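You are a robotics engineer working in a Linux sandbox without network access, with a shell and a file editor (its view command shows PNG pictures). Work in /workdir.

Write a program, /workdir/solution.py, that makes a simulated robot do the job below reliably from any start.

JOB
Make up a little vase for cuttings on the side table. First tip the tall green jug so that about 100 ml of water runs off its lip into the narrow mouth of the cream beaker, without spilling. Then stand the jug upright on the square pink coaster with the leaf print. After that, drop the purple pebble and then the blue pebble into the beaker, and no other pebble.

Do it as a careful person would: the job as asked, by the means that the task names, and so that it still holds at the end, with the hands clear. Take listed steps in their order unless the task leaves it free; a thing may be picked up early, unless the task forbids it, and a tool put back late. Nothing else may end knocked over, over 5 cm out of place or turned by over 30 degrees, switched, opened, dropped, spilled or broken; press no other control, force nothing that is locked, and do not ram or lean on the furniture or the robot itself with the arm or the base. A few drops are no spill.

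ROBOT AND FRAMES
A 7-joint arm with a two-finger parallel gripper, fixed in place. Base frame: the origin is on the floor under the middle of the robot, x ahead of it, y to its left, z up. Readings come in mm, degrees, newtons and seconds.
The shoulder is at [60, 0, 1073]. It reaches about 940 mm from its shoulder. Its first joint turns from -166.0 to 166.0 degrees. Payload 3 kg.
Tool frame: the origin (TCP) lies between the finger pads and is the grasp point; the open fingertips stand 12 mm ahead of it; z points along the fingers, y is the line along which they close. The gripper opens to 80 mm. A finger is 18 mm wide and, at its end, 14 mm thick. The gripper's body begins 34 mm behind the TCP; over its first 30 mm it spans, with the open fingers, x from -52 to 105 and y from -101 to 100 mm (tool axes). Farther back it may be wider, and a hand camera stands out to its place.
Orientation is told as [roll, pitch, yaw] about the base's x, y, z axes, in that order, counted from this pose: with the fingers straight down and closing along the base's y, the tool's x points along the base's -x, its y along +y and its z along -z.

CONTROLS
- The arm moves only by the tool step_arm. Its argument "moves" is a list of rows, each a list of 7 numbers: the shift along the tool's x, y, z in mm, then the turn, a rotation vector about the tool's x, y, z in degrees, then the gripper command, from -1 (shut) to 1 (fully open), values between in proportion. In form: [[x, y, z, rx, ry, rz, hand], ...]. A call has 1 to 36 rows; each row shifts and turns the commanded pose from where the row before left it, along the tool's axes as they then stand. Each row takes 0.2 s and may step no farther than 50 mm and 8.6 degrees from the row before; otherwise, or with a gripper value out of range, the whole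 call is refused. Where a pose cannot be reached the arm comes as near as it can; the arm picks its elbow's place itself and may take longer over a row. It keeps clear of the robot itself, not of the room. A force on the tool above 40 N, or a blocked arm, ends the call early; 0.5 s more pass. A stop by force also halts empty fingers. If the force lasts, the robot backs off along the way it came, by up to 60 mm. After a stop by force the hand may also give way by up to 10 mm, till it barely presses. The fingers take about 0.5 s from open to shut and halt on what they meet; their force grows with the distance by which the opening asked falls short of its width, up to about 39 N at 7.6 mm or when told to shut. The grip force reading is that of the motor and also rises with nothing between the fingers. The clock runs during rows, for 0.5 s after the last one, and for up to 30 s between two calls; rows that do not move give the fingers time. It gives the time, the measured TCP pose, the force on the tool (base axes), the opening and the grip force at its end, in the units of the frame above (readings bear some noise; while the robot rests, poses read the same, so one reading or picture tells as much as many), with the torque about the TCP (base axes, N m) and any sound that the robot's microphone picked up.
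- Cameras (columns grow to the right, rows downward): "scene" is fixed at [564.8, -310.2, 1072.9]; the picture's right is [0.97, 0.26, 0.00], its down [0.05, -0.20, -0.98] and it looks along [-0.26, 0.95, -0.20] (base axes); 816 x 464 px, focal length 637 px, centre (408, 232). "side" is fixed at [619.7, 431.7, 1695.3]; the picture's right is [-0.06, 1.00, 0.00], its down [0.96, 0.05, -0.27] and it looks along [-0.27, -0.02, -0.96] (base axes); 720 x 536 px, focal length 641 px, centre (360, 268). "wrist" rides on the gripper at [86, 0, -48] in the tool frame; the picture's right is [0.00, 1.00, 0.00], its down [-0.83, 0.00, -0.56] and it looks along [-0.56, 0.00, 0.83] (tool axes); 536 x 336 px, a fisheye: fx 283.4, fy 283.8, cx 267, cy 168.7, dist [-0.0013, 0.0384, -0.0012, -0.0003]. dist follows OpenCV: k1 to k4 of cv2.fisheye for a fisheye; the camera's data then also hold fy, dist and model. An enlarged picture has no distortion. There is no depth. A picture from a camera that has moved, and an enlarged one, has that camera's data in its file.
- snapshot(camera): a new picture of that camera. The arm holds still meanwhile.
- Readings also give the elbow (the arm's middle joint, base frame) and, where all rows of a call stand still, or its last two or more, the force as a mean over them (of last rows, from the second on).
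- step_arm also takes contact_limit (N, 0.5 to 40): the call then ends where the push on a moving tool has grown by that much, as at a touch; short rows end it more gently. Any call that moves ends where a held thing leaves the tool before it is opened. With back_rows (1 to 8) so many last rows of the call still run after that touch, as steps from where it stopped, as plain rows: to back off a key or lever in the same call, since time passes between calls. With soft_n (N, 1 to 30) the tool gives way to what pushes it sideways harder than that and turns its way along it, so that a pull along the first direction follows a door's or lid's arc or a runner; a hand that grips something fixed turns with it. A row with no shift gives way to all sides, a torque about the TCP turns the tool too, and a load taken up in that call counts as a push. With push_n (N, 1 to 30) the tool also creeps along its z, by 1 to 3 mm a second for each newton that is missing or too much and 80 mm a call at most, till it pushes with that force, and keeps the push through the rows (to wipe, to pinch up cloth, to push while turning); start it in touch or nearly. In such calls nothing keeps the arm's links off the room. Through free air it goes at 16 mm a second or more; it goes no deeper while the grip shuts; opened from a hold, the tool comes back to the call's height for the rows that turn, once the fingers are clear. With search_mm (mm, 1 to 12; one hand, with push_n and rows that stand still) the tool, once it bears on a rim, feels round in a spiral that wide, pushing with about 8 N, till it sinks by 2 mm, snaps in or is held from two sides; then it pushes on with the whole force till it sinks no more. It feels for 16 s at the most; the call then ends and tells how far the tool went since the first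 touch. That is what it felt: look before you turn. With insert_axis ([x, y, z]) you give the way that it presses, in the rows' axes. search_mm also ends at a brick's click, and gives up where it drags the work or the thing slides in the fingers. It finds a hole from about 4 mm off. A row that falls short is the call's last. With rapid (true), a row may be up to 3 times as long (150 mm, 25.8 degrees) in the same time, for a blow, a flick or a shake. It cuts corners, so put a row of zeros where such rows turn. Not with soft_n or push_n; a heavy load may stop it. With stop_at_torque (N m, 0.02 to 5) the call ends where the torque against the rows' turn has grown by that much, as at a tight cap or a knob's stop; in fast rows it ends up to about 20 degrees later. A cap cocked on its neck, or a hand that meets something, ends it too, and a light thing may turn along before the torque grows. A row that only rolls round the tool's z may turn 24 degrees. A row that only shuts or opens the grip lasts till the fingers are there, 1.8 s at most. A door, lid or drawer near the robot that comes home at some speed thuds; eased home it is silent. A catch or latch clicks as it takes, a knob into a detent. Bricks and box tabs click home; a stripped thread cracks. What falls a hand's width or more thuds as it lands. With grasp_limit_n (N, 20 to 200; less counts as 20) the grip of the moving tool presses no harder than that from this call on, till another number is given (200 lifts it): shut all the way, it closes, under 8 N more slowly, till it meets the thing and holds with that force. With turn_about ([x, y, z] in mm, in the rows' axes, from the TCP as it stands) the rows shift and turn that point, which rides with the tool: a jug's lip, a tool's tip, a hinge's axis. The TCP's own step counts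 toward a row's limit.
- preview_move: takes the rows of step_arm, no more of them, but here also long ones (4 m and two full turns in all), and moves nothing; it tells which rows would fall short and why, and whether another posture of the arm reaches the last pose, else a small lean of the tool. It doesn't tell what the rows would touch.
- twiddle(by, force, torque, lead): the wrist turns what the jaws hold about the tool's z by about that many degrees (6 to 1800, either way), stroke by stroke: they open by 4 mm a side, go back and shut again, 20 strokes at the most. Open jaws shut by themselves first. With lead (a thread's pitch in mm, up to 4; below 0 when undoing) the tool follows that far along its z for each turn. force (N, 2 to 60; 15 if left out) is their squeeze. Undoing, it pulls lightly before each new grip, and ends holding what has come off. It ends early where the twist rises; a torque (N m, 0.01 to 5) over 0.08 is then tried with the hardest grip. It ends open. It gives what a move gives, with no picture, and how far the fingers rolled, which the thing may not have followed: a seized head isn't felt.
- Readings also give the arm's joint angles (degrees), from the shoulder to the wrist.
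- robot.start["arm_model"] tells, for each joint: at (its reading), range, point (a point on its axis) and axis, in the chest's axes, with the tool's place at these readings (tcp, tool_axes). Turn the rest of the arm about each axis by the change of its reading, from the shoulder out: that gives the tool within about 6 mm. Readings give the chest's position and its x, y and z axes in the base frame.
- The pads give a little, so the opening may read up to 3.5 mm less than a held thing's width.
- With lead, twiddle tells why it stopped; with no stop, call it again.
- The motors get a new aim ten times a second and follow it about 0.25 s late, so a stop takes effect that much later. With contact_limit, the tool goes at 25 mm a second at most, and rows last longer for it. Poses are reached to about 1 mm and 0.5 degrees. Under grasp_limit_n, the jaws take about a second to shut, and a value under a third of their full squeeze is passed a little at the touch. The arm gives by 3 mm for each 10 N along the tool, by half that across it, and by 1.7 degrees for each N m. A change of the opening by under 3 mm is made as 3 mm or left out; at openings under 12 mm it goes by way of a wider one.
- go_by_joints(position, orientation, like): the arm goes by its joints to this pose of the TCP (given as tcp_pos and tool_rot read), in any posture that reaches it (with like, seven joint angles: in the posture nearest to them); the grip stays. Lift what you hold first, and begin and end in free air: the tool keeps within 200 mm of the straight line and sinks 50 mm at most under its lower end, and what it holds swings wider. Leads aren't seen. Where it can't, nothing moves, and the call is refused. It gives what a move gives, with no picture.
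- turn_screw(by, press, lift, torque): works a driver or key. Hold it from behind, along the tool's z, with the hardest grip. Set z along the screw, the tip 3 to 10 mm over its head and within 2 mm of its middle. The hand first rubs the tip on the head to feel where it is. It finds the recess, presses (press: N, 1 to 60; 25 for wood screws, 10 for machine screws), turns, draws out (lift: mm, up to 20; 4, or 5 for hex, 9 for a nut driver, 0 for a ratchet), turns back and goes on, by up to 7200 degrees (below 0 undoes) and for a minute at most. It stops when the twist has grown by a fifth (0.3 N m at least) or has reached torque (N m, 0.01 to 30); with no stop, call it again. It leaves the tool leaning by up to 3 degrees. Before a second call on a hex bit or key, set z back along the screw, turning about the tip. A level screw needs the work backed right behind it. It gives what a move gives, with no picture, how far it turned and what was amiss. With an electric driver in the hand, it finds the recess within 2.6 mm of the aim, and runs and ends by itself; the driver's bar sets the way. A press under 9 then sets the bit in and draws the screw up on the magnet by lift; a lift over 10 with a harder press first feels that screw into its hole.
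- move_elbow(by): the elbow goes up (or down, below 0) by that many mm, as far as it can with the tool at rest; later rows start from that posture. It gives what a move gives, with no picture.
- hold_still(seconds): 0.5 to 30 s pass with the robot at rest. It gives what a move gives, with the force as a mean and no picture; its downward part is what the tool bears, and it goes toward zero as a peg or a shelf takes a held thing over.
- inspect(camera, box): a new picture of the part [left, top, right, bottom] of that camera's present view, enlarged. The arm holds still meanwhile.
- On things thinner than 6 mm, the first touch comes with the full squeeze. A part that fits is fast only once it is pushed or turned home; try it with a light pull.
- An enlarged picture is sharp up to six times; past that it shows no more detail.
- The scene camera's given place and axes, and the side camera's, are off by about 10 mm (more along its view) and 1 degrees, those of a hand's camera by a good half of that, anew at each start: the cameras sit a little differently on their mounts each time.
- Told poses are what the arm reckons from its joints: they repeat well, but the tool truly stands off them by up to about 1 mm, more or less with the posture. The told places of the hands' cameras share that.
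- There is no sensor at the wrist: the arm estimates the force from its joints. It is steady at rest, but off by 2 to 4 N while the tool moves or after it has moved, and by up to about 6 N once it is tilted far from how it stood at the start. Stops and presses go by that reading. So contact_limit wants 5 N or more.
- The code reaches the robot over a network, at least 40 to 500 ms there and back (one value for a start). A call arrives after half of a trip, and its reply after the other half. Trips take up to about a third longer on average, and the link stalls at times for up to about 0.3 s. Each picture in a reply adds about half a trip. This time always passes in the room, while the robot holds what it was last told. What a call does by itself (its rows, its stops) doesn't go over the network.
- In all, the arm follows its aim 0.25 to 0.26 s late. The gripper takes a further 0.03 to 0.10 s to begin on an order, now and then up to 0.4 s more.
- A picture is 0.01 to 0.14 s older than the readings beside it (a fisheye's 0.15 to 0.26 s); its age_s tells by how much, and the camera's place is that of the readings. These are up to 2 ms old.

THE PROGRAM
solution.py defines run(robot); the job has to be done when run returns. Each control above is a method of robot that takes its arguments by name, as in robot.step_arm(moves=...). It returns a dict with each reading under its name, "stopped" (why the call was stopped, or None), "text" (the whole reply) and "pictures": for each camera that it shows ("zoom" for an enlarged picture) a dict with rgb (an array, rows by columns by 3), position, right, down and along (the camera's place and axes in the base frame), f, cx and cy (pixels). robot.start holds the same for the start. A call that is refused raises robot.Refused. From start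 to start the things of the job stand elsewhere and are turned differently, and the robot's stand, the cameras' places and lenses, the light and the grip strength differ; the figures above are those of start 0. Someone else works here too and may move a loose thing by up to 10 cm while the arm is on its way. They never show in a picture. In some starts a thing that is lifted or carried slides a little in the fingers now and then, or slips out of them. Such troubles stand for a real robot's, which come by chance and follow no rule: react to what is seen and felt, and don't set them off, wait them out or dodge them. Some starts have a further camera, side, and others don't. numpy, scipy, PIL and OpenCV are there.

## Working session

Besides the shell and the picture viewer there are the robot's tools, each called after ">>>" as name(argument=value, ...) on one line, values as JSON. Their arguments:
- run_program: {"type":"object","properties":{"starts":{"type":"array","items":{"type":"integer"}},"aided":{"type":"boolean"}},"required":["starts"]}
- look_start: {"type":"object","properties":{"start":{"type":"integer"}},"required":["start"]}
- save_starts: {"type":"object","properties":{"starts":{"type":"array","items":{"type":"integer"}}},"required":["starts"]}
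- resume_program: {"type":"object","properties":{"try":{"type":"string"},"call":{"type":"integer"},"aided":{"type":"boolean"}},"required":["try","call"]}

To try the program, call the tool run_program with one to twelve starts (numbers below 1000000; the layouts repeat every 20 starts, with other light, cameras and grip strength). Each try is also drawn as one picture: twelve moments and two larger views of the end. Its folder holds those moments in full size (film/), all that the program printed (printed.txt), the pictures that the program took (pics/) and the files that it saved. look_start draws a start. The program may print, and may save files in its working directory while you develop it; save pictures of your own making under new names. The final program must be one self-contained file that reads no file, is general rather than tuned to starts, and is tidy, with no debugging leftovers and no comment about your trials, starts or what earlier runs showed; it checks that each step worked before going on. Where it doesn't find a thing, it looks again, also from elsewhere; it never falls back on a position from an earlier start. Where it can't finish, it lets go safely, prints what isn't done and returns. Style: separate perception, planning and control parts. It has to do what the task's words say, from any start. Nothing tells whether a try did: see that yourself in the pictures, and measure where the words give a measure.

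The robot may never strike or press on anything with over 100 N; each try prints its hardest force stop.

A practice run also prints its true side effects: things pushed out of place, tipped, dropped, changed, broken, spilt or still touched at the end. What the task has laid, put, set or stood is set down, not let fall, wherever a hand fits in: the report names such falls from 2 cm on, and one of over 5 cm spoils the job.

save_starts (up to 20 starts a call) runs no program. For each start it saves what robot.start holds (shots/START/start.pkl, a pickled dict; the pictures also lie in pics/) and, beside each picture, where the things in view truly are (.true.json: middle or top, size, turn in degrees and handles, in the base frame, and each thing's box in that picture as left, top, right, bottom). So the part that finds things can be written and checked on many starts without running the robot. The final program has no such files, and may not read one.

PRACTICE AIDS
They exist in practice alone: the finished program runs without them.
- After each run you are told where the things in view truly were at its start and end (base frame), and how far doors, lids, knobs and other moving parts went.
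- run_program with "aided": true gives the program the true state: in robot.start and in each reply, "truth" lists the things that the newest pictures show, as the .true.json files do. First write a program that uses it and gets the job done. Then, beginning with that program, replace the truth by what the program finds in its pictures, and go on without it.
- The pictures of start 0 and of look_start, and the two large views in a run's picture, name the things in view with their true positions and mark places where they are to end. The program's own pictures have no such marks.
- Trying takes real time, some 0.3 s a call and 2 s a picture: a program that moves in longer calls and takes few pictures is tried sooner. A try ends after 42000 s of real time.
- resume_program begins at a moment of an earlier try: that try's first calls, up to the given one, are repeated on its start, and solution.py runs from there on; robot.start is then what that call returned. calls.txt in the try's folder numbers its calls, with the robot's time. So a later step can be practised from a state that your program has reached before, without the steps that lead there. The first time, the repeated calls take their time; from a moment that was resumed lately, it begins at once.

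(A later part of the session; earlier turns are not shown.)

```bash
cd /workdir && cat dev/parts/c_planning.py dev/parts/d_control.py
```

```text
# ---------------------------------------------------------------------------------------------
# Planning
# ---------------------------------------------------------------------------------------------

CAMERA_ON_TOOL = pose(axes_from(np.array([-0.562, 0.0, 0.827]), LEFT), np.array([86.0, 0.0, -48.0]))
HANDLE_OPENING, MOUTH_OPENING, PEBBLE_OPENING = 34.0, 40.0, 50.0
ROW_SECONDS, MAX_TILT = 0.2, 100.0
EASY_YAW, MAX_TWIST = 225.0, 145.0  # of a hand that points down, counted from the outward bearing

# Balls (x, y, z, radius) that enclose the palm, its block, the camera and the wrist.
HAND_BALLS = np.array([[0, y, z, 25] for y in np.linspace(-78, 78, 7) for z in (-57, -85)]
                      + [[-36, 0, -64, 20], [-36, 0, -88, 20], [88, 0, -58, 26], [55, 0, -80, 20]]
                      + [[0, 0, z, 50] for z in (-135, -175, -215)], dtype=float)
STAND_LOW, STAND_HIGH = np.array([-200.0, -135.0, 0.0]), np.array([175.0, 235.0, 745.0])


def handle_grip():
    """The tool in the jug's frame: it pinches the handle's top arm from above and below.

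    The arm crosses the pads diagonally, for the longest bearing, and close to the handle's
    corner, so that the lower arm leans on a finger once the jug is tipped.
    """
    outward = spin(-LEFT * HANDLE_SLOPE) @ AHEAD
    axes = axes_from(-LEFT - outward, outward - LEFT)
    return backed(pose(axes, HANDLE_GRIP), 2.5)


def tipped(point, at, toward, tilt):
    """The jug tipped toward a bearing, with its own `point` at the place `at`."""
    return pose(spin(UP * (toward + 180)) @ spin(-LEFT * tilt), at, point)


def camera_pose(eye, target, top_toward):
    """The tool's pose whose camera looks from `eye` at `target`, its picture's top toward a bearing."""
    return pose(axes_from(target - eye, heading(top_toward - 90)), eye) @ inverse(CAMERA_ON_TOOL)


def hand_down(at, camera_toward):
    return pose(axes_from(-UP, heading(camera_toward)), at)


def lift_off(jug):
    """Jug poses that tip it on its toe before lifting, so that the table bears it while it hangs worst."""
    toward = yaw_of(jug) + 180
    toe = apply(jug, TOE)
    return [tipped(TOE, toe - heading(toward) * back + UP * up, toward, tilt)
            for back, up, tilt in ((20, 0, 14), (20, 50, 20), (30, 130, 30))]


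def set_down(spot, handle):
    """Jug poses from the carrying height until it stands on `spot`."""
    toe = apply(standing(spot, handle), TOE)
    return [tipped(TOE, toe + UP * up, handle + 180, tilt)
            for up, tilt in ((140, 26), (105, 16), (25, 6), (6, 2), (-1, 0))]


def pouring(beaker, toward, tilt):
    """The jug with its lip over the near side of the beaker's mouth, as low as its foot allows."""
    above = 4 + 4 * max(0.0, 81 - tilt)
    return tipped(LIP, place(beaker) + UP * (BEAKER_HEIGHT + above) - heading(toward) * 20, toward, tilt)


def peeking(spot, toward, ahead, aside, tilt):
    """The jug held so that the hand's camera sees `spot` past its left side."""
    return tipped(LIP, spot + heading(toward) * ahead + heading(toward - 90) * aside + UP * 200, toward, tilt)


def jug_posts(jug):
    """Upright cylinders (foot, radius, height) that enclose the standing jug."""
    return [(apply(jug, np.array([out, 0.0, up])), radius, height) for out, up, radius, height in
            ((0, 0, 65, 100), (0, 100, 56, 130), (78, 60, 14, 145), (103, 125, 15, 75))]


def beaker_post(beaker):
    return place(beaker), BEAKER_RADIUS, BEAKER_HEIGHT


def pebble_post(pebble):
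    return place(pebble), 16.0, PEBBLE_SIZE[2]


def best_of(choices, rate, ceiling):
    """Of (cost, choice) pairs the choice whose rating, up to `ceiling`, most exceeds its cost; and that rating."""
    best, best_rating, best_score = None, -np.inf, -np.inf
    for cost, choice in sorted(choices, key=lambda pair: pair[0]):
        if ceiling - cost <= best_score:
            break
        rating = min(ceiling, rate(choice))
        if rating - cost > best_score:
            best, best_rating, best_score = choice, rating, rating - cost
    return best, best_rating


class Flow:
    """The water in the jug: a pool that runs over the neck as over a weir."""
    HEADS = np.linspace(0.0, 30.0, 16)
    RATE, POWER, DEAD_HEAD = 0.6, 2.0, 0.0
    RISE_ROWS, HOLD_ROWS, BACK_ROWS = 8, 8, 4

    def __init__(self, ml):
        self.ml = ml

    @staticmethod
    def pool(tilt, heads):
        """The ml in the tipped jug when the water stands that high over the weir."""
        sin, cos = np.sin(np.radians(tilt)), np.cos(np.radians(tilt))
        weir = (JUG_INSIDE[2:] @ [-sin, cos]).max()
        z = np.arange(JUG_INSIDE[0, 1] + 0.5, JUG_INSIDE[2 if tilt > 80 else 3, 1])
        radius = np.interp(z, JUG_INSIDE[:, 1], JUG_INSIDE[:, 0])
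        wet = np.clip((weir + np.asarray(heads)[..., None] - z * cos) / sin / radius, -1, 1)
        return (radius ** 2 * (np.arccos(-wet) + wet * np.sqrt(1 - wet ** 2))).sum(axis=-1) / 1000

    def onset(self):
        """The tilt at which the water reaches the weir."""
        return brentq(lambda tilt: self.pool(tilt, 0.0) - max(self.ml, 5.0), 30, 110)

    def tilts(self, first, peak):
        """The tilts of one portion, a row each."""
        return np.r_[np.linspace(first, peak, self.RISE_ROWS + 1)[1:], np.full(self.HOLD_ROWS, peak),
                     np.linspace(peak, first - 2, self.BACK_ROWS + 1)[1:]]

    def poured(self, ml, tilts):
        """How much of `ml` runs out while the jug goes through these tilts."""
        left = ml
        for tilt in np.interp(np.arange(0, len(tilts), 0.25), np.arange(len(tilts)), tilts):
            head = np.interp(left, self.pool(tilt, self.HEADS), self.HEADS)
            left -= min(left, self.RATE * max(0.0, head - self.DEAD_HEAD) ** self.POWER * ROW_SECONDS / 4)
        return ml - left

    def portion(self, first, wanted):
        """The tilts, from `first` on, that pour the wanted ml."""
        def excess(peak):
            return self.poured(self.ml, self.tilts(first, peak)) - wanted

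        return self.tilts(first, brentq(excess, first - 20, MAX_TILT, xtol=0.01) if excess(MAX_TILT) > 0 else MAX_TILT)

    def learn(self, tilts, came):
        """Reckons the water that is left from the ml that came out in a portion."""
        came = max(came, 3.0)
        self.ml = brentq(lambda ml: self.poured(ml, tilts) - came, 0, 2000, xtol=0.1) - came


class Kinematics:
    """The arm's joints, from the model that the robot gives."""

    def __init__(self, start):
        model = start["arm_model"]
        chest = pose(np.array(start["chest axes"], dtype=float).T, np.array(start["chest position"], dtype=float))
        self.zero = np.array(model["at"], dtype=float)
        self.low, self.high = np.array(model["range"], dtype=float).T
        self.points = apply(chest, np.array(model["point"], dtype=float))
        self.axes = unit(np.array(model["axis"], dtype=float)) @ chest[:3, :3].T
        tool_axes = Rotation.from_matrix(np.array(model["tool_axes"]).T).as_matrix()
        self.tool = chest @ pose(tool_axes, np.array(model["tcp"], dtype=float))

    def forward(self, joints):
        """The tool's pose, and a point and the axis of each joint."""
        chain, points, axes = np.eye(4), [], []
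        for turn, point, axis in zip(spin(self.axes * (joints - self.zero)[:, None]), self.points, self.axes):
            points.append(apply(chain, point))
            axes.append(chain[:3, :3] @ axis)
            chain = chain @ pose(turn, point, point)
        return chain @ self.tool, np.array(points), np.array(axes)

    def solve(self, target, joints, rounds=24):
        """Joint angles near `joints` for a pose, and their room to the limits (below 0: out of reach)."""
        middle, half = (self.high + self.low) / 2, (self.high - self.low) / 2
        for left in range(rounds, 0, -1):
            tool, points, axes = self.forward(joints)
            miss = np.r_[(place(target) - place(tool)) / 300,
                         np.radians(spin_vector(target[:3, :3] @ tool[:3, :3].T))]
            jacobian = np.vstack([np.cross(axes, place(tool) - points).T / 300, axes.T])
            pseudo = jacobian.T @ np.linalg.inv(jacobian @ jacobian.T + 1e-3 * np.eye(6))
            centring = -0.3 * ((joints - middle) / half) ** 5 * (left > 5)
            step = pseudo @ miss + (np.eye(7) - pseudo @ jacobian) @ centring
            step *= 0.35 / max(0.35, np.abs(step).max())
            joints = np.clip(joints + np.degrees(step), self.low, self.high)
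        error = 300 * np.linalg.norm(miss)
        return joints, -error if error > 1.5 else float(np.minimum(joints - self.low, self.high - joints).min())


class Planner:
    """Chooses among poses by the room that they leave to the joints' limits and to the things."""

    def __init__(self, start):
        self.arm = Kinematics(start)
        self.shoulder = self.arm.points[1]
        self.limit = np.inf

    def bound(self, point, margin):
        """Whatever lies more than `margin` farther out than this point counts as a wall."""
        self.limit = gap(point, self.shoulder) + margin

    def outward(self, point):
        return bearing(point - self.shoulder)

    def within_reach(self, point, reach):
        """The point, drawn toward the shoulder if it lies farther out than `reach`."""
        return point - heading(self.outward(point)) * max(0.0, gap(point, self.shoulder) - reach)

    def clear_of_wall(self, jug):
        """The carried jug's pose, drawn back until its lip stays within bounds."""
        lip = apply(jug, LIP)
        return shifted(jug, self.within_reach(lip, self.limit) - lip)

    def twist(self, tool):
        """How far a hand that points down is turned from the middle of its last joint's range."""
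        return wrap(yaw_of(tool) - self.outward(place(tool)) - EASY_YAW)

    def route(self, start, end):
        """Poses from one pose of the hand, pointing down, to another, the way round that the wrist allows."""
        first, last = self.twist(start), self.twist(end)
        if abs(last - first) < 100:
            return [end]
        middle = (place(start) + place(end)) / 2
        return [hand_down(middle, self.outward(middle) + EASY_YAW + (first + last) / 2), end]

    def posture(self, tool, sideways):
        """Joint angles and their room for a pose, with the hand either sideways, as at the handle, or pointing down."""
        outward = self.outward(place(tool))
        if sideways:
            guess = [outward - 40, 45, 20, 125, 90, 95, -100]
        else:
            guess = [outward, 20, 0, 105, 0, 55, -45 - self.twist(tool)]
        return self.arm.solve(tool, np.array(guess, dtype=float))

    def room(self, tool, table, posts, opening=None, jug=None, sideways=False):
        """A score for a pose: up to 40 with room all round, below 0 if it touches or is out of reach.

        `posts` are upright cylinders (foot, radius, height); `jug` is the pose of a carried jug.
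        """
        joints, margin = self.posture(tool, sideways or jug is not None)
        if margin < 0:
            return margin - 100
        _, points, _ = self.arm.forward(joints)
        centres = [apply(tool, HAND_BALLS[:, :3]), np.linspace(points[5], points[3], 4)]
        radii = [HAND_BALLS[:, 3], np.full(4, 60.0)]
        above_table = (np.vstack(centres)[:, 2] - np.hstack(radii)).min() - table
        if opening is not None:
            fingers = np.array([[0, side * (opening / 2 + out), z] for side in (-1, 1) for out, z in ((8, 2), (13, -20))])
            centres.append(apply(tool, fingers))
            radii.append([10, 14, 10, 14])
        if jug is not None:
            centres.append(apply(jug, np.array([UP * 30, LIP])))
            radii.append([JUG_RADIUS + 5, 0])
        centres, radii = np.vstack(centres), np.hstack(radii)
        distances = [np.linalg.norm(centres - np.clip(centres, STAND_LOW, STAND_HIGH), axis=1),
                     self.limit - np.linalg.norm((centres - self.shoulder)[:, :2], axis=1)]
        for foot, radius, height in posts:
            x, y, z = (centres - foot).T
            distances.append(np.hypot(np.maximum(0, np.hypot(x, y) - radius), z - np.clip(z, 0, height)))
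        return min(40.0, 2.5 * margin, 2 * above_table, (np.array(distances) - radii).min())

    def viewpoint(self, spot, height, twist, slant=0.0, backs=(0, 60, -60, 120, 180)):
        """A pose for looking down at a spot on the table, with the hand twisted about as asked.

        The eye stands `slant` toward its picture's top, and by one of `backs` toward the robot.
        """
        outward = self.outward(spot)

        def looking(turn, back):
            top = outward + EASY_YAW + turn
            return camera_pose(spot + UP * height + heading(top) * slant - heading(outward) * back, spot, top)

        tool, room = best_of([(0.1 * abs(turn - twist) + 0.15 * abs(back - backs[0]), looking(turn, back))
                              for turn in {float(np.clip(twist, -125, 125)), *range(-120, 121, 40)} for back in backs],
                             lambda tool: 2 * self.room(tool, spot[2], []), 50)
        if room < 0:
            raise Trouble("the camera cannot be brought over the spot")
        return tool

    def peek_bearing(self, spot, held, ahead, aside, tilt):
        """The bearing toward which the jug is best held for a look past it at a spot."""
        def room(toward):
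            jug = peeking(spot, toward, ahead, aside, tilt)
            return self.room(jug @ inverse(held), spot[2], [], jug=jug)

        return best_of([(0.2 * abs(turn - 5), self.outward(spot) + turn) for turn in range(-15, 50, 10)], room, 30)[0]

    def handle_room(self, jug, posts):
        grip = jug @ handle_grip()
        return min(self.room(tool, place(jug)[2], posts, sideways=True) for tool in (grip, backed(grip, 35)))

    def best_handle(self, spot, posts, offsets, liked, keep_off=()):
        """The handle's bearing at which a jug on `spot` is best held, and its score.

        The handle is kept away from the points `keep_off`, where the hand has to get later.
        """
        def score(offset):
            jug = standing(spot, self.outward(spot) + offset)
            crowding = sum(max(0, 170 - gap(apply(jug, HANDLE_GRIP), point)) for point in keep_off)
            return self.handle_room(jug, posts) - 0.15 * abs(offset - liked) - 0.2 * crowding

        offset = max(offsets, key=score)
        return self.outward(spot) + offset, self.handle_room(standing(spot, self.outward(spot) + offset), posts)

    def jug_turn(self, jug, beaker, posts):
        """By how much to turn the jug where it stands before its handle can be taken."""
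        offset = (yaw_of(jug) - self.outward(place(jug))) % 360
        if 160 <= offset <= 245 and self.handle_room(jug, posts) > 15:
            return 0.0
        handle, score = self.best_handle(place(jug), posts, range(170, 250, 15), 205)
        if score < 0:
            raise Trouble("there is no room to take the jug's handle")
        turn = wrap(handle - yaw_of(jug))
        to_beaker = (bearing(place(beaker) - place(jug)) - yaw_of(jug)) * np.sign(turn) % 360
        if gap(place(jug), place(beaker)) < 135 and to_beaker < abs(turn) and abs(turn) > 70:
            turn -= 360 * np.sign(turn)
        return turn if abs(turn) > 5 else 0.0

    def pour_bearing(self, beaker, held):
        """The bearing toward which the jug is best tipped over the beaker."""
        def room(toward):
            jugs = pouring(beaker, toward, 76), pouring(beaker, toward, 97), peeking(place(beaker), toward, 45, 115, 74)
            return min(self.room(jug @ inverse(held), place(beaker)[2], [], jug=jug) for jug in jugs)

        outward = self.outward(place(beaker))
        toward, rating = best_of([(0.15 * abs(turn - 15), outward + turn) for turn in range(-5, 60, 10)], room, 40)
        if rating < -5:
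            raise Trouble("the jug cannot be tipped over the beaker")
        return toward

    def pebble_grip(self, pebble, posts):
        """The tool's pose at a pebble: across its width if there is room, else turned or leaning."""
        table, easy = place(pebble)[2], self.outward(place(pebble)) + EASY_YAW

        def gripping(turn, lean):
            axes = hand_down(UP, yaw_of(pebble) + turn)[:3, :3] @ spin(LEFT * lean)
            lowest = 12 * np.cos(np.radians(lean)) + 9 * abs(np.sin(np.radians(lean)))
            return pose(axes, place(pebble) + UP * (lowest + 2.5) - 5 * axes[:, 2] * [1, 1, 0])

        def rate(tool):
            room = min(self.room(backed(tool, back), table - 50, posts, PEBBLE_OPENING) for back in (0, 50, 100))
            return min(room, 2 * room - 12)

        tool, rating = best_of([(12 * abs(np.sin(np.radians(turn))) + 3 * abs(np.sin(np.radians(2 * turn))) + 0.3 * abs(lean)
                                 + 0.02 * abs(wrap(yaw_of(pebble) + turn - easy)), gripping(turn, lean))
                                for turn in range(0, 360, 15) for lean in (0, 16, -16, 32, -32)
                                if abs(wrap(yaw_of(pebble) + turn - easy)) < MAX_TWIST], rate, 22)
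        if rating < -30:
            raise Trouble("there is no room to take the pebble")
        return tool

    def pebble_drop(self, beaker, tool, posts):
        """The tool's pose with the fingertips just over the beaker's mouth, turned as little as need be."""
        spot = place(beaker) + UP * (BEAKER_HEIGHT + 17)
        return best_of([(0.1 * abs(twist - self.twist(tool)), hand_down(spot, self.outward(spot) + EASY_YAW + twist))
                        for twist in (self.twist(tool), *np.linspace(-MAX_TWIST, MAX_TWIST, 11))],
                       lambda drop: self.room(drop, place(beaker)[2], posts), 30)[0]

    def crossing(self, start, end, table, posts):
        """Poses from one pose of the hand, pointing down, to another, at the lowest height that is free."""
        for height in (140, 220, 290):
            first, last = (shifted(tool, UP * max(0.0, table + height - place(tool)[2])) for tool in (start, end))
            poses = [first, *self.route(first, last)]
            between = [pose(a[:3, :3] @ spin(spin_vector(a[:3, :3].T @ b[:3, :3]) * part), place(a) + (place(b) - place(a)) * part)
                       for a, b in zip(poses, poses[1:]) for part in (0.2, 0.4, 0.6, 0.8, 1.0)]
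            if all(self.room(tool, table, posts, PEBBLE_OPENING) > 12 for tool in between):
                break
        return [*poses, end]


# ---------------------------------------------------------------------------------------------
# Control
# ---------------------------------------------------------------------------------------------

MAX_ROWS, FULL_OPENING = 36, 80.0


class Arm:
    """Moves the tool through poses and keeps the latest readings."""

    def __init__(self, robot):
        self.robot = robot
        self.readings = robot.start
        self.command = 1.0

    @property
    def tool(self):
        axes = Rotation.from_euler("xyz", self.readings["tool_rot"], degrees=True).as_matrix() @ TOOL_DOWN
        return pose(axes, np.array(self.readings["tcp_pos"], dtype=float))

    @property
    def opening(self):
        return self.readings["opening"]

    def call(self, control, **arguments):
        try:
            return getattr(self.robot, control)(**arguments)
        except self.robot.Refused as refusal:
            raise Trouble(f"the robot refused a call: {refusal}") from refusal

    def drive(self, control, **arguments):
        self.readings = self.call(control, **arguments)
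        if self.readings["stopped"]:
            raise Trouble(self.readings["stopped"])

    def row(self, start, end):
        step = inverse(start) @ end
        return [float(v) for v in (*place(step), *spin_vector(step[:3, :3]), self.command)]

    def leg(self, start, end, speed, turn_rate, pivot):
        """The poses, one to a row, that carry the tool's point `pivot` in a straight line."""
        turn = spin_vector(start[:3, :3].T @ end[:3, :3])
        first, last = apply(start, pivot), apply(end, pivot)
        length = np.linalg.norm(last - first)
        swing = np.radians(np.linalg.norm(turn)) * np.linalg.norm(pivot)
        count = max(1, int(np.ceil(max(length / speed, np.linalg.norm(turn) / turn_rate,
                                       (length + swing) / 240) / ROW_SECONDS - 1e-6)))
        return [pose(start[:3, :3] @ spin(turn * part), first + (last - first) * part, pivot)
                for part in np.arange(1, count + 1) / count]

    def follow(self, poses, **options):
        """Runs through poses, one to a row."""
        poses = [self.tool, *poses]
        rows = [self.row(start, end) for start, end in zip(poses, poses[1:])]
        for first in range(0, len(rows), MAX_ROWS):
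            self.drive("step_arm", moves=rows[first:first + MAX_ROWS], **options)

    def move(self, *targets, speed=200.0, turn_rate=40.0, pivot=np.zeros(3), exact=False, **options):
        """Goes through the targets and checks that it arrived; with `exact` it trims what is left."""
        poses = [self.tool]
        for target in targets:
            poses += self.leg(poses[-1], target, speed, turn_rate, pivot)
        self.follow(poses[1:], **options)
        if self.miss(targets[-1]) > (1.2 if exact else 5.0):
            self.follow(self.leg(self.tool, targets[-1], speed / 2, turn_rate / 2, pivot), **options)
        if self.miss(targets[-1]) > 10.0:
            raise FellShort("the arm fell short of its aim")

    def miss(self, target):
        step = inverse(self.tool) @ target
        return max(np.linalg.norm(place(step)), 2 * np.linalg.norm(spin_vector(step[:3, :3])))

    def swing(self, target, joints):
        """Goes by the joints, for large turns of the hand in free air."""
        angles = Rotation.from_matrix(target[:3, :3] @ TOOL_DOWN.T).as_euler("xyz", degrees=True)
        self.drive("go_by_joints", position=place(target).tolist(), orientation=angles.tolist(), like=joints.tolist())

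    def set_opening(self, opening):
        """Sets the opening that the fingers take during the next move."""
        self.command = 2 * opening / FULL_OPENING - 1

    def grip(self, opening, rows=4, **options):
        self.set_opening(opening)
        self.follow([self.tool] * rows, **options)

    def rest(self, seconds):
        self.drive("hold_still", seconds=seconds)


class Eyes:
    """Takes pictures, and corrects those of the hand's camera by what is known of its mount and colours."""

    def __init__(self, arm):
        self.arm = arm
        self.mount, self.cast = Mount(), np.zeros(2)

    def corrected(self, picture):
        view = View(picture, self.arm.tool, self.cast)
        view.camera = self.mount.camera(view)
        return view

    def look(self):
        self.arm.rest(0.5)
        return self.corrected(self.arm.call("snapshot", camera="wrist")["pictures"]["wrist"])

    def zoom(self, view, point, radius):
        return self.corrected(self.arm.call("inspect", camera="wrist", box=view.box(point, radius))["pictures"]["zoom"])

    def scene(self):
        return View(self.arm.call("snapshot", camera="scene")["pictures"]["scene"])
```

```bash
cd /workdir && cat dev/parts/e_job.py; cat dev/parts/z_dev.py dev/dry.py dev/build.sh dev/ed.py
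```

```text
# ---------------------------------------------------------------------------------------------
# The job
# ---------------------------------------------------------------------------------------------

FIRST_PORTION_ML, ENOUGH_ML, TOO_MUCH_ML, FULL_JUG_ML = 75.0, 91.0, 125.0, 380.0
TRAVEL_HEIGHT = 290.0


class Job:
    def __init__(self, robot):
        self.arm, self.planner = Arm(robot), Planner(robot.start)
        self.eyes = Eyes(self.arm)
        self.things, self.sightings = {}, []
        self.table = self.flow = None
        self.held = None  # the jug's pose in the tool's frame while it is held
        self.sideways = False  # whether the arm is in its posture for the handle

    # Getting about and looking

    def posts(self, *left_out):
        """The obstacles on the table."""
        return [post for shape, thing in self.things.items() if shape not in (COASTER, *left_out)
                for post in (jug_posts(thing) if shape is JUG else [(beaker_post if shape is BEAKER else pebble_post)(thing)])]

    def raised(self, tool, extra=0.0):
        return shifted(tool, UP * max(0.0, self.table + TRAVEL_HEIGHT + extra - place(tool)[2]))

    def travel(self, tool, sideways=False):
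        """Brings the empty hand to a pose by way of the free air above the things, changing posture if need be."""
        arm, end = self.arm, self.raised(tool)
        if not (sideways or self.sideways):
            with suppress(FellShort):
                arm.move(self.raised(arm.tool), *self.planner.route(arm.tool, end), tool)
                return
        with suppress(FellShort):
            arm.move(self.raised(arm.tool, 90))
        if not sideways:
            end = hand_down(np.r_[self.planner.within_reach(place(end), 560)[:2], self.table], yaw_of(end))
        end = self.raised(end, 90)
        arm.swing(end, self.planner.posture(end, sideways)[0])
        self.sideways = sideways
        arm.move(self.raised(tool), tool)

    def look_down(self, spot, height, twist=None, **options):
        if twist is None:
            twist = 0.0 if self.sideways else self.planner.twist(self.arm.tool)
        self.travel(self.planner.viewpoint(np.r_[spot[:2], self.table], height, twist, **options))
        return self.eyes.look()

    def middle(self):
        return np.mean([place(thing) for thing in self.things.values()], axis=0)

    def find(self, shape, height=380.0, rises=(0.0,)):
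        """Looks for a thing where it was last seen, then over the whole table from several sides."""
        near = np.r_[(place(self.things[shape]) if shape in self.things else self.middle())[:2], self.table]
        for spot, eye, twist, reach in ((near, height, None, 150), (near, 470, 110, 250), (self.middle(), 520, 0, 360),
                                        (self.middle(), 520, -120, 360)):
            view = self.look_down(spot, eye, twist)
            thing = locate(view, shape, np.r_[spot[:2], self.table], reach, rises)
            if thing is not None:
                self.things[shape] = thing
                if gap(place(thing), spot) < 50 and eye == height or shape is not JUG:
                    return view
                view = self.look_down(place(thing), height)
                thing = locate(view, shape, place(thing), 40, rises)
                if thing is not None:
                    self.things[shape] = thing
                    return view
        raise Trouble(f"the {shape.name} is not to be seen")

    def update(self, view, shapes, reach=130):
        """Notes where these things are now, as far as the view shows them."""
        for shape in shapes:
            near, within = (place(self.things[shape]), reach) if shape in self.things else (self.middle(), 320)
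            thing = locate(view, shape, np.r_[near[:2], self.table], within)
            if thing is not None:
                self.things[shape] = thing

    # Survey

    def anchor(self):
        """Roughly where the jug stands, from the scene camera or else from a look round."""
        for picture in (View(self.arm.readings["pictures"]["scene"]), None):
            spot = spot_jug(picture or self.eyes.scene())
            if spot is not None and gap(spot, self.planner.shoulder) < 1000:
                return spot
        first = self.planner.outward(place(self.arm.tool))
        for turn in range(0, -161, -32):
            at = self.planner.shoulder + heading(first + turn) * 380 + UP * 150
            self.arm.move(*self.planner.route(self.arm.tool, hand_down(at, first + turn + 180)))
            spot = spot_jug(self.eyes.look())
            if spot is not None:
                return spot
        raise Trouble("the green jug is not to be seen")

    def sight(self, view):
        """Adds what a view shows of the jug, the beaker and the coaster to the sightings."""
        for shape in (JUG, BEAKER, COASTER):
            if shape in self.things:
                thing = locate(view, shape, place(self.things[shape]), 40, (-24, -12, 0, 12, 24))
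            else:
                thing = locate(view, shape, place(self.things[JUG]), 380)
            if thing is not None:
                self.things.setdefault(shape, thing)
                self.sightings.append((view, shape, thing, shape))

    def recalibrate(self):
        """Fits the camera's mount to all sightings; gives the poses by key and whether the sightings agree."""
        self.eyes.mount, things, shares = calibrate(self.sightings)
        self.table = place(things[JUG])[2]
        for thing in self.things.values():
            thing[2, 3] = self.table
        return things, np.mean(shares) > 0.7 and np.min(shares) > 0.3

    def survey(self):
        """Finds the things and the table's height, calibrates the hand's camera and gauges the jug's water."""
        spot = self.anchor()
        self.table = spot[2]
        self.planner.bound(spot, 200)
        self.arm.move(self.raised(self.arm.tool, 190))
        self.things[JUG] = standing(spot, 0)
        for _ in range(3):
            view = self.find(JUG, 540, range(-90, 91, 10))
            self.things = {JUG: locate(view, JUG, place(self.things[JUG]), 20, (-5, 0, 5))}
            self.table, self.sightings = place(self.things[JUG])[2], []
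            self.eyes.cast = self.eyes.cast + colour_cast(view, place(self.things[JUG]))
            self.sight(view)
            if COASTER in self.things:
                self.planner.bound(place(self.things[COASTER]), 60)
            overviews = []
            for twist, slant in ((-120, 0), (-45, 220), (25, 0), (110, 0)):
                overviews.append(self.look_down(self.middle(), 460, twist, slant=slant))
                self.sight(overviews[-1])
            self.sight(self.look_down(place(self.things[JUG]), 390))
            things, agreed = self.recalibrate()
            if agreed and len(things) == 3:
                break
        else:
            raise Trouble("the jug, the beaker and the coaster are not all to be seen")
        self.things = things
        self.planner.bound(max((place(thing) for thing in things.values()), key=lambda at: gap(at, self.planner.shoulder)), 60)
        for view in overviews:
            view.camera = self.eyes.mount.camera(view)
            self.update(view, [shape for shape in (PURPLE, BLUE, GREY) if shape not in self.things])
        self.flow = Flow(self.gauge_jug())

    def gauge_jug(self):
        """The ml in the jug; a high guess, which makes the first portions small, if they cannot be seen."""
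        jug, twist = self.things[JUG], self.planner.twist(self.arm.tool)
        for turn in (twist, twist - 80, twist - 160):
            view = self.look_down(place(jug), 390, turn, slant=90, backs=(0,))
            far_wall = place(jug) + unit((place(jug) - place(view.camera)) * [1, 1, 0]) * 50 + UP * 15
            ml = jug_fill(self.eyes.zoom(view, far_wall, 55), jug)
            if ml is not None:
                return ml
        return FULL_JUG_ML

    # The jug

    def jug_in_place(self, sightings=None):
        """Checks in a new picture that the standing jug is where it was."""
        view, jug = self.eyes.look(), self.things[JUG]
        seen, share = refine(view, JUG, jug, rise=2.0, reaches=(10, 6, 3, 3))
        if share < 0.45 or np.linalg.norm(place(seen) - place(jug)) > 7:
            raise Trouble("the jug is not where it was")
        if sightings is not None:
            sightings.append((view, seen))

    def turn_jug(self, turn):
        """Spreads the fingers in the jug's mouth and turns it where it stands."""
        arm, foot = self.arm, place(self.things[JUG])
        first = self.planner.outward(foot) + EASY_YAW - turn / 2
        arm.set_opening(MOUTH_OPENING)
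        try:
            self.travel(hand_down(foot + UP * (JUG_HEIGHT + 50), first))
            self.jug_in_place()
            arm.move(hand_down(foot + UP * (JUG_HEIGHT + 18), first), speed=80)
            self.jug_in_place()
            arm.move(hand_down(foot + UP * (JUG_HEIGHT - 8), first), speed=60)
            arm.grip(FULL_OPENING, 5)
            if not 58 < arm.opening < 76:
                raise Trouble("the fingers missed the jug's mouth")
            arm.move(*(hand_down(place(arm.tool), first + turn * part) for part in (0.5, 1.0)), turn_rate=35)
        finally:
            arm.grip(MOUTH_OPENING)
            arm.move(self.raised(arm.tool), speed=120)

    def grip_handle(self, view):
        """Closes in on the handle step by step, and pinches it; `view` shows the jug from above."""
        arm, seen = self.arm, [(view, self.things[JUG])]
        grip = self.things[JUG] @ handle_grip()
        arm.set_opening(HANDLE_OPENING)
        self.travel(shifted(backed(grip, 75), UP * 15), sideways=True)
        self.jug_in_place(seen)
        for back in (48, 24):
            arm.move(backed(grip, back), speed=70)
            self.jug_in_place(seen)
        if abs(place(self.things[JUG])[2] - self.table) < 2.5:
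            key = len(self.sightings)
            self.sightings += [(view, JUG, jug, key) for view, jug in seen]
            self.things[JUG] = self.recalibrate()[0][key]
        arm.move(self.things[JUG] @ handle_grip(), speed=50, exact=True)
        self.jug_in_place()
        self.held = inverse(arm.tool) @ self.things[JUG]
        arm.grip(0, 6)
        self.check_hold()

    def check_hold(self):
        """Checks that the jug is in the hand and notes how it sits there; gives the view."""
        view = self.eyes.look()
        held, share = held_jug(view, self.held)
        if not 8 < self.arm.opening < 19 or share < 0.4:
            raise Trouble("the jug is not safely in the hand")
        self.held = held
        return view

    def carry(self, *jugs, speed=100.0, turn_rate=20.0, pivot=TOE):
        self.arm.move(*(jug @ inverse(self.held) for jug in jugs), speed=speed, turn_rate=turn_rate, pivot=apply(self.held, pivot))

    def let_go(self):
        self.arm.grip(HANDLE_OPENING)
        self.held, tool = None, self.arm.tool
        self.arm.move(backed(tool, 30), shifted(backed(tool, 75), UP * 15), speed=80)

    def take_jug(self, rises=(0.0,)):
        """Turns the jug's handle within reach if need be, takes it and lifts the jug."""
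        last = None
        for _ in range(6):
            view = self.find(JUG, 400, rises)
            self.update(view, (BEAKER,))
            turn = self.planner.jug_turn(self.things[JUG], self.things[BEAKER], self.posts(JUG))
            try:
                if turn:
                    self.turn_jug(turn)
                    continue
                self.grip_handle(view)
                on_toe, *lifted = lift_off(self.things[JUG])
                self.carry(on_toe, speed=50, turn_rate=15)
                self.check_hold()
            except Trouble as trouble:
                last = trouble
                if self.held is not None and self.arm.opening > 8:
                    self.carry(self.things[JUG], speed=50, turn_rate=15)
                if self.sideways:
                    self.let_go()
                continue
            self.carry(*map(self.planner.clear_of_wall, lifted), speed=90)
            self.check_hold()
            return
        raise Trouble(f"the jug could not be taken: {last}")

    def carry_tilt(self):
        return min(74.0, self.flow.onset() - 7)

    def peek(self, shape, ahead, aside, toward=None):
        """Looks past the carried jug for a thing, from farther off if it is not there; gives the view."""
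        spot, tilt = place(self.things[shape]), self.carry_tilt()
        for forward, right in ((0, 0), (-70, 90), (-70, -40), (-150, 60), (0, 160)):
            bearing_now = toward if toward is not None else self.planner.peek_bearing(spot, self.held, ahead, aside, tilt)
            jug = self.planner.clear_of_wall(peeking(spot, bearing_now, ahead + forward, aside + right, tilt))
            if self.planner.room(jug @ inverse(self.held), self.table, [], jug=jug) < -5:
                continue
            self.carry(jug)
            view = self.check_hold()
            thing = locate(view, shape, spot, 150)
            if thing is not None:
                self.things[shape] = thing
                return view
        raise Trouble(f"the {shape.name} is not to be seen")

    def gauge_beaker(self):
        """Looks into the beaker past the jug; gives the ml in it and the bearing for pouring."""
        for _ in range(4):
            before = self.things[BEAKER]
            toward = self.planner.pour_bearing(before, self.held)
            view = self.peek(BEAKER, 45, 120, toward)
            beaker = self.things[BEAKER]
            if gap(place(beaker), place(before)) < 15:
                ml = beaker_fill(self.eyes.zoom(view, place(beaker) + UP * 70, 62), beaker)
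                if ml is not None:
                    return ml, toward
        raise Trouble("the water in the beaker is not to be seen")

    def pour_portion(self, wanted, toward):
        """Tips the jug once over the beaker; gives the tilts that it went through."""
        beaker, safe, first = self.things[BEAKER], self.carry_tilt(), self.flow.onset() - 2.5
        ready = pouring(beaker, toward, safe)
        self.carry(shifted(ready, UP * 75), ready, speed=90, pivot=LIP)
        self.check_hold()
        self.carry(pouring(beaker, toward, first), speed=30, turn_rate=7, pivot=LIP)
        try:
            self.check_hold()
            tilts = self.flow.portion(first, wanted)
            self.arm.follow([pouring(beaker, toward, tilt) @ inverse(self.held) for tilt in tilts])
            self.check_hold()
        finally:
            self.carry(ready, shifted(ready, UP * 75), speed=80, turn_rate=12, pivot=LIP)
        return np.r_[first, tilts]

    def pour(self):
        """Pours in portions, and measures the beaker's water after each."""
        ml, toward = self.gauge_beaker()
        for _ in range(7):
            if ml >= ENOUGH_ML:
                break
            tilts = self.pour_portion((FIRST_PORTION_ML if ml < 10 else TARGET_ML) - ml, toward)
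            before, (ml, toward) = ml, self.gauge_beaker()
            self.flow.learn(tilts, ml - before)
        print(f"The beaker holds about {ml:.0f} ml.")
        if not ENOUGH_ML <= ml <= TOO_MUCH_ML:
            raise Trouble(f"the beaker holds {ml:.0f} ml")

    def put_jug(self, spot):
        """Stands the carried jug on a spot and lets go of it."""
        wanted_later = [place(self.things[shape]) for shape in (PURPLE, BLUE, BEAKER) if shape in self.things]
        handle, _ = self.planner.best_handle(spot, self.posts(JUG), range(150, 245, 15), 190, wanted_later)
        poses = [self.planner.clear_of_wall(jug) for jug in set_down(spot, handle)]
        self.carry(poses[0])
        self.check_hold()
        self.carry(*poses[1:3], speed=70, turn_rate=12)
        self.check_hold()
        self.carry(*poses[3:], speed=30, turn_rate=8)
        self.things[JUG] = standing(spot, handle)
        self.let_go()

    def stand_jug(self):
        """Stands the jug on the coaster, and checks that it is upright and covers it."""
        for _ in range(3):
            if self.held is None:
                self.take_jug(rises=(0.0, COASTER_HEIGHT))
            self.peek(COASTER, -60, 200)
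            coaster = place(self.things[COASTER])
            self.planner.limit = max(self.planner.limit, gap(coaster, self.planner.shoulder) + 60)
            self.put_jug(coaster + UP * COASTER_HEIGHT)
            view = self.look_down(coaster, 520, 110, backs=(170, 230, 290))
            jug, share = refine(view, JUG, self.things[JUG], reaches=(10, 6, 3))
            uncovered = np.nansum(view.at(COASTER.mask(view), level_grid(coaster, 180)) > 0.9) * MAP_STEP ** 2
            self.stand_dbg = share, gap(place(jug), coaster), uncovered
            if share > 0.5 and gap(place(jug), coaster) < 15 and uncovered < 800:
                self.things[JUG] = jug
                return
            self.update(view, (COASTER,))
        raise Trouble("the jug does not stand on the coaster")

    # The pebbles

    def take_pebble(self, shape):
        """Picks a pebble up."""
        arm = self.arm
        arm.set_opening(PEBBLE_OPENING)
        view = self.find(shape)
        self.update(view, [other for other in (BEAKER, PURPLE, BLUE, GREY) if other in self.things and other is not shape])
        pebble = self.things[shape]
        grip = self.planner.pebble_grip(pebble, self.posts(shape))
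        self.travel(backed(grip, 90))
        try:
            seen = self.pebble_in_place(shape, self.eyes.look())
            grip = shifted(grip, seen - place(pebble))
            arm.move(backed(grip, 30), speed=90)
            self.pebble_in_place(shape, self.eyes.look())
            arm.move(grip, speed=25, exact=True, contact_limit=15)
            arm.grip(0, 5)
        finally:
            arm.move(backed(grip, 45), speed=90)
        self.check_pebble(shape)

    def pebble_in_place(self, shape, view):
        """Checks that a pebble lies where it was; gives its place."""
        seen, share = refine(view, shape, self.things[shape], reaches=(10, 6, 4))
        if share < 0.4 or gap(place(seen), place(self.things[shape])) > 7:
            raise Trouble(f"the {shape.name} is not where it was")
        return place(seen)

    def check_pebble(self, shape):
        if not 15 < self.arm.opening < 40:
            raise Trouble(f"the {shape.name} is not in the hand")

    def release_pebble(self, shape):
        """Carries the pebble over the beaker's mouth and lets it fall."""
        arm, posts = self.arm, self.posts(shape, BEAKER)
        for _ in range(4):
            beaker = self.things[BEAKER]
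            drop = self.planner.pebble_drop(beaker, arm.tool, posts)
            arm.move(*self.planner.crossing(arm.tool, shifted(drop, UP * 38), self.table, posts), speed=120)
            self.update(self.eyes.look(), (BEAKER,))
            if gap(place(self.things[BEAKER]), place(beaker)) > 12:
                continue
            arm.move(shifted(drop, place(self.things[BEAKER]) - place(beaker)), speed=60)
            below, score = search(self.eyes.look(), BEAKER, place(self.things[BEAKER]), 30)
            self.check_pebble(shape)
            if score > 0.25 and gap(place(below), place(arm.tool)) < 6:
                arm.grip(arm.opening + 10)
                return
        raise Trouble("the hand is not over the beaker")

    def put_pebble_back(self, shape):
        """Lays a pebble that is still in the hand where it came from."""
        if self.arm.command < -0.9 and self.arm.opening > 15:
            posts = self.posts(shape)
            grip = self.planner.pebble_grip(self.things[shape], posts)
            self.arm.move(*self.planner.crossing(self.arm.tool, backed(grip, 45), self.table, posts), backed(grip, 3), speed=90)
            self.arm.grip(PEBBLE_OPENING)
            self.arm.move(backed(grip, 45))

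    def drop_pebble(self, shape):
        """Drops a pebble into the beaker, and checks that it does not lie on the table."""
        last = None
        for _ in range(5):
            try:
                self.take_pebble(shape)
                self.release_pebble(shape)
            except Trouble as trouble:
                last = trouble
                self.put_pebble_back(shape)
                continue
            beaker = place(self.things[BEAKER])
            view = self.look_down(beaker, 420)
            stray = locate(view, shape, beaker, 300)
            if stray is None:
                del self.things[shape]
                return
            self.things[shape], last = stray, "it fell beside the beaker"
        raise Trouble(last)

    def withdraw(self):
        """Sets the jug down if it is still held, and takes the hand clear of the things."""
        if self.held is not None:
            if self.arm.opening > 3:
                self.put_jug(place(self.things[JUG]))
            else:
                self.arm.grip(HANDLE_OPENING)
        if self.table is not None:
            self.arm.move(self.raised(self.arm.tool))


def run(robot):
    job = Job(robot)
    steps = [("find the things", job.survey),
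             ("take the jug", job.take_jug),
             ("pour about 100 ml into the beaker", job.pour),
             ("stand the jug on the coaster", job.stand_jug),
             ("drop the purple pebble into the beaker", lambda: job.drop_pebble(PURPLE)),
             ("drop the blue pebble into the beaker", lambda: job.drop_pebble(BLUE))]
    try:
        while steps:
            steps[0][1]()
            steps.pop(0)
        print("The job is done.")
    except Trouble as trouble:
        print(f"Stopped, because {trouble}. Not done: {'; '.join(name for name, _ in steps)}.")
    try:
        job.withdraw()
    except Trouble as trouble:
        print(f"The hand could not withdraw: {trouble}.")


# ---- DEV HOOKS (not in the final program)
import pickle, sys, time, traceback
LOG=[]; NOTES=[]
def _who():
    f=sys._getframe(2); names=[]
    while f is not None:
        if f.f_code.co_name not in ('call','look','zoom','scene','look_down','<lambda>','run','_run','w','<genexpr>','<listcomp>') and 'solution' in f.f_code.co_filename+str(f.f_globals.get('__name__')) or f.f_globals is globals() and f.f_code.co_name not in ('call','look','zoom','scene','look_down','<lambda>','run','_run','w'): names.append(f.f_code.co_name)
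        f=f.f_back
    return '/'.join(names[::-1])
_call=Arm.call
def _logged(self,control,**a):
    r=_call(self,control,**a)
    if control in ('snapshot','inspect'):
        LOG.append(dict(tag=_who()+('/zoom' if control=='inspect' else ''),pic=list(r['pictures'].values())[0],cam=a['camera'],truth=r.get('truth'),tool=self.tool,t=self.readings['time_s'],
                        opening=self.opening,force=self.readings['gripper_force'],q=self.readings['joint angles'],held=JOB.held,mount=vars(JOB.eyes.mount),cast=JOB.eyes.cast,things={k.name:v.copy() for k,v in JOB.things.items()}))
    elif r['stopped']: print('STOP',_who(),r['time_s'],r['stopped'][:90])
    return r
Arm.call=_logged
_tinit=Trouble.__init__
def _t(self,*a): _tinit(self,*a); print('trouble@',_who(),round(JOB.arm.readings['time_s']),str(a[0])[:70])
Trouble.__init__=_t
_jinit=Job.__init__
def _j(self,robot):
    global JOB; JOB=self; _jinit(self,robot)
Job.__init__=_j
def note(**k): NOTES.append(dict(k,t=JOB.arm.readings['time_s'],n=len(LOG)))
def wrapm(cls,name,after):
    f=getattr(cls,name)
    def w(self,*a,**k):
        r=f(self,*a,**k); after(self,r,*a); return r
    setattr(cls,name,w)
wrapm(Job,'gauge_jug',lambda s,r:(note(kind='fill',ml=r,dbg=jug_fill.dbg),print('fill',round(r),np.round(jug_fill.dbg,2),'z',round(s.table,1),[k.name[:2] for k in s.things])))
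wrapm(Job,'gauge_beaker',lambda s,r:(note(kind='level',ml=r[0],dbg=beaker_fill.dbg),print('lvl',round(r[0]),'%.1f %.2f'%beaker_fill.dbg,end='; ')))
wrapm(Job,'pour_portion',lambda s,r,w,t:(note(kind='portion',tilts=r,wanted=w,ml=s.flow.ml),print('pour',round(s.flow.ml),round(w),round(r[0],1),round(r.max(),1),end='; ')))
wrapm(Job,'stand_jug',lambda s,r:print('stand',np.round(s.stand_dbg,2)))
_run=run
def run(robot):
    try: _run(robot)
    except Exception: print(traceback.format_exc()[-900:])
    finally: pickle.dump((LOG,NOTES),open('dev.pkl','wb')); print('t',JOB.arm.readings['time_s'],'F',max(e['force'] for e in LOG))
def _dry(self):
    ml,toward=self.gauge_beaker(); ready=pouring(self.things[BEAKER],toward,74)
    self.carry(shifted(ready, UP * 75), ready, speed=90, pivot=LIP); self.check_hold(); self.eyes.scene(); self.carry(shifted(ready, UP * 75), speed=80, pivot=LIP)
Job.pour=_dry
#!/bin/bash
# build.sh [extra dev files...]  (no args: final program)
cd /workdir/dev/parts; cat a_base.py b_perception.py c_planning.py d_control.py e_job.py > /workdir/solution.py
for f in "$@"; do cat "/workdir/dev/$f" >> /workdir/solution.py; done
python3 -m py_compile /workdir/solution.py && wc -l /workdir/solution.py
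def sub(f,a,b,n=1):
    p='/workdir/dev/parts/'+f; s=open(p).read(); assert s.count(a)>=1,(f,a)
    if n==1: assert s.count(a)==1,(f,a,s.count(a))
    open(p,'w').write(s.replace(a,b))
```

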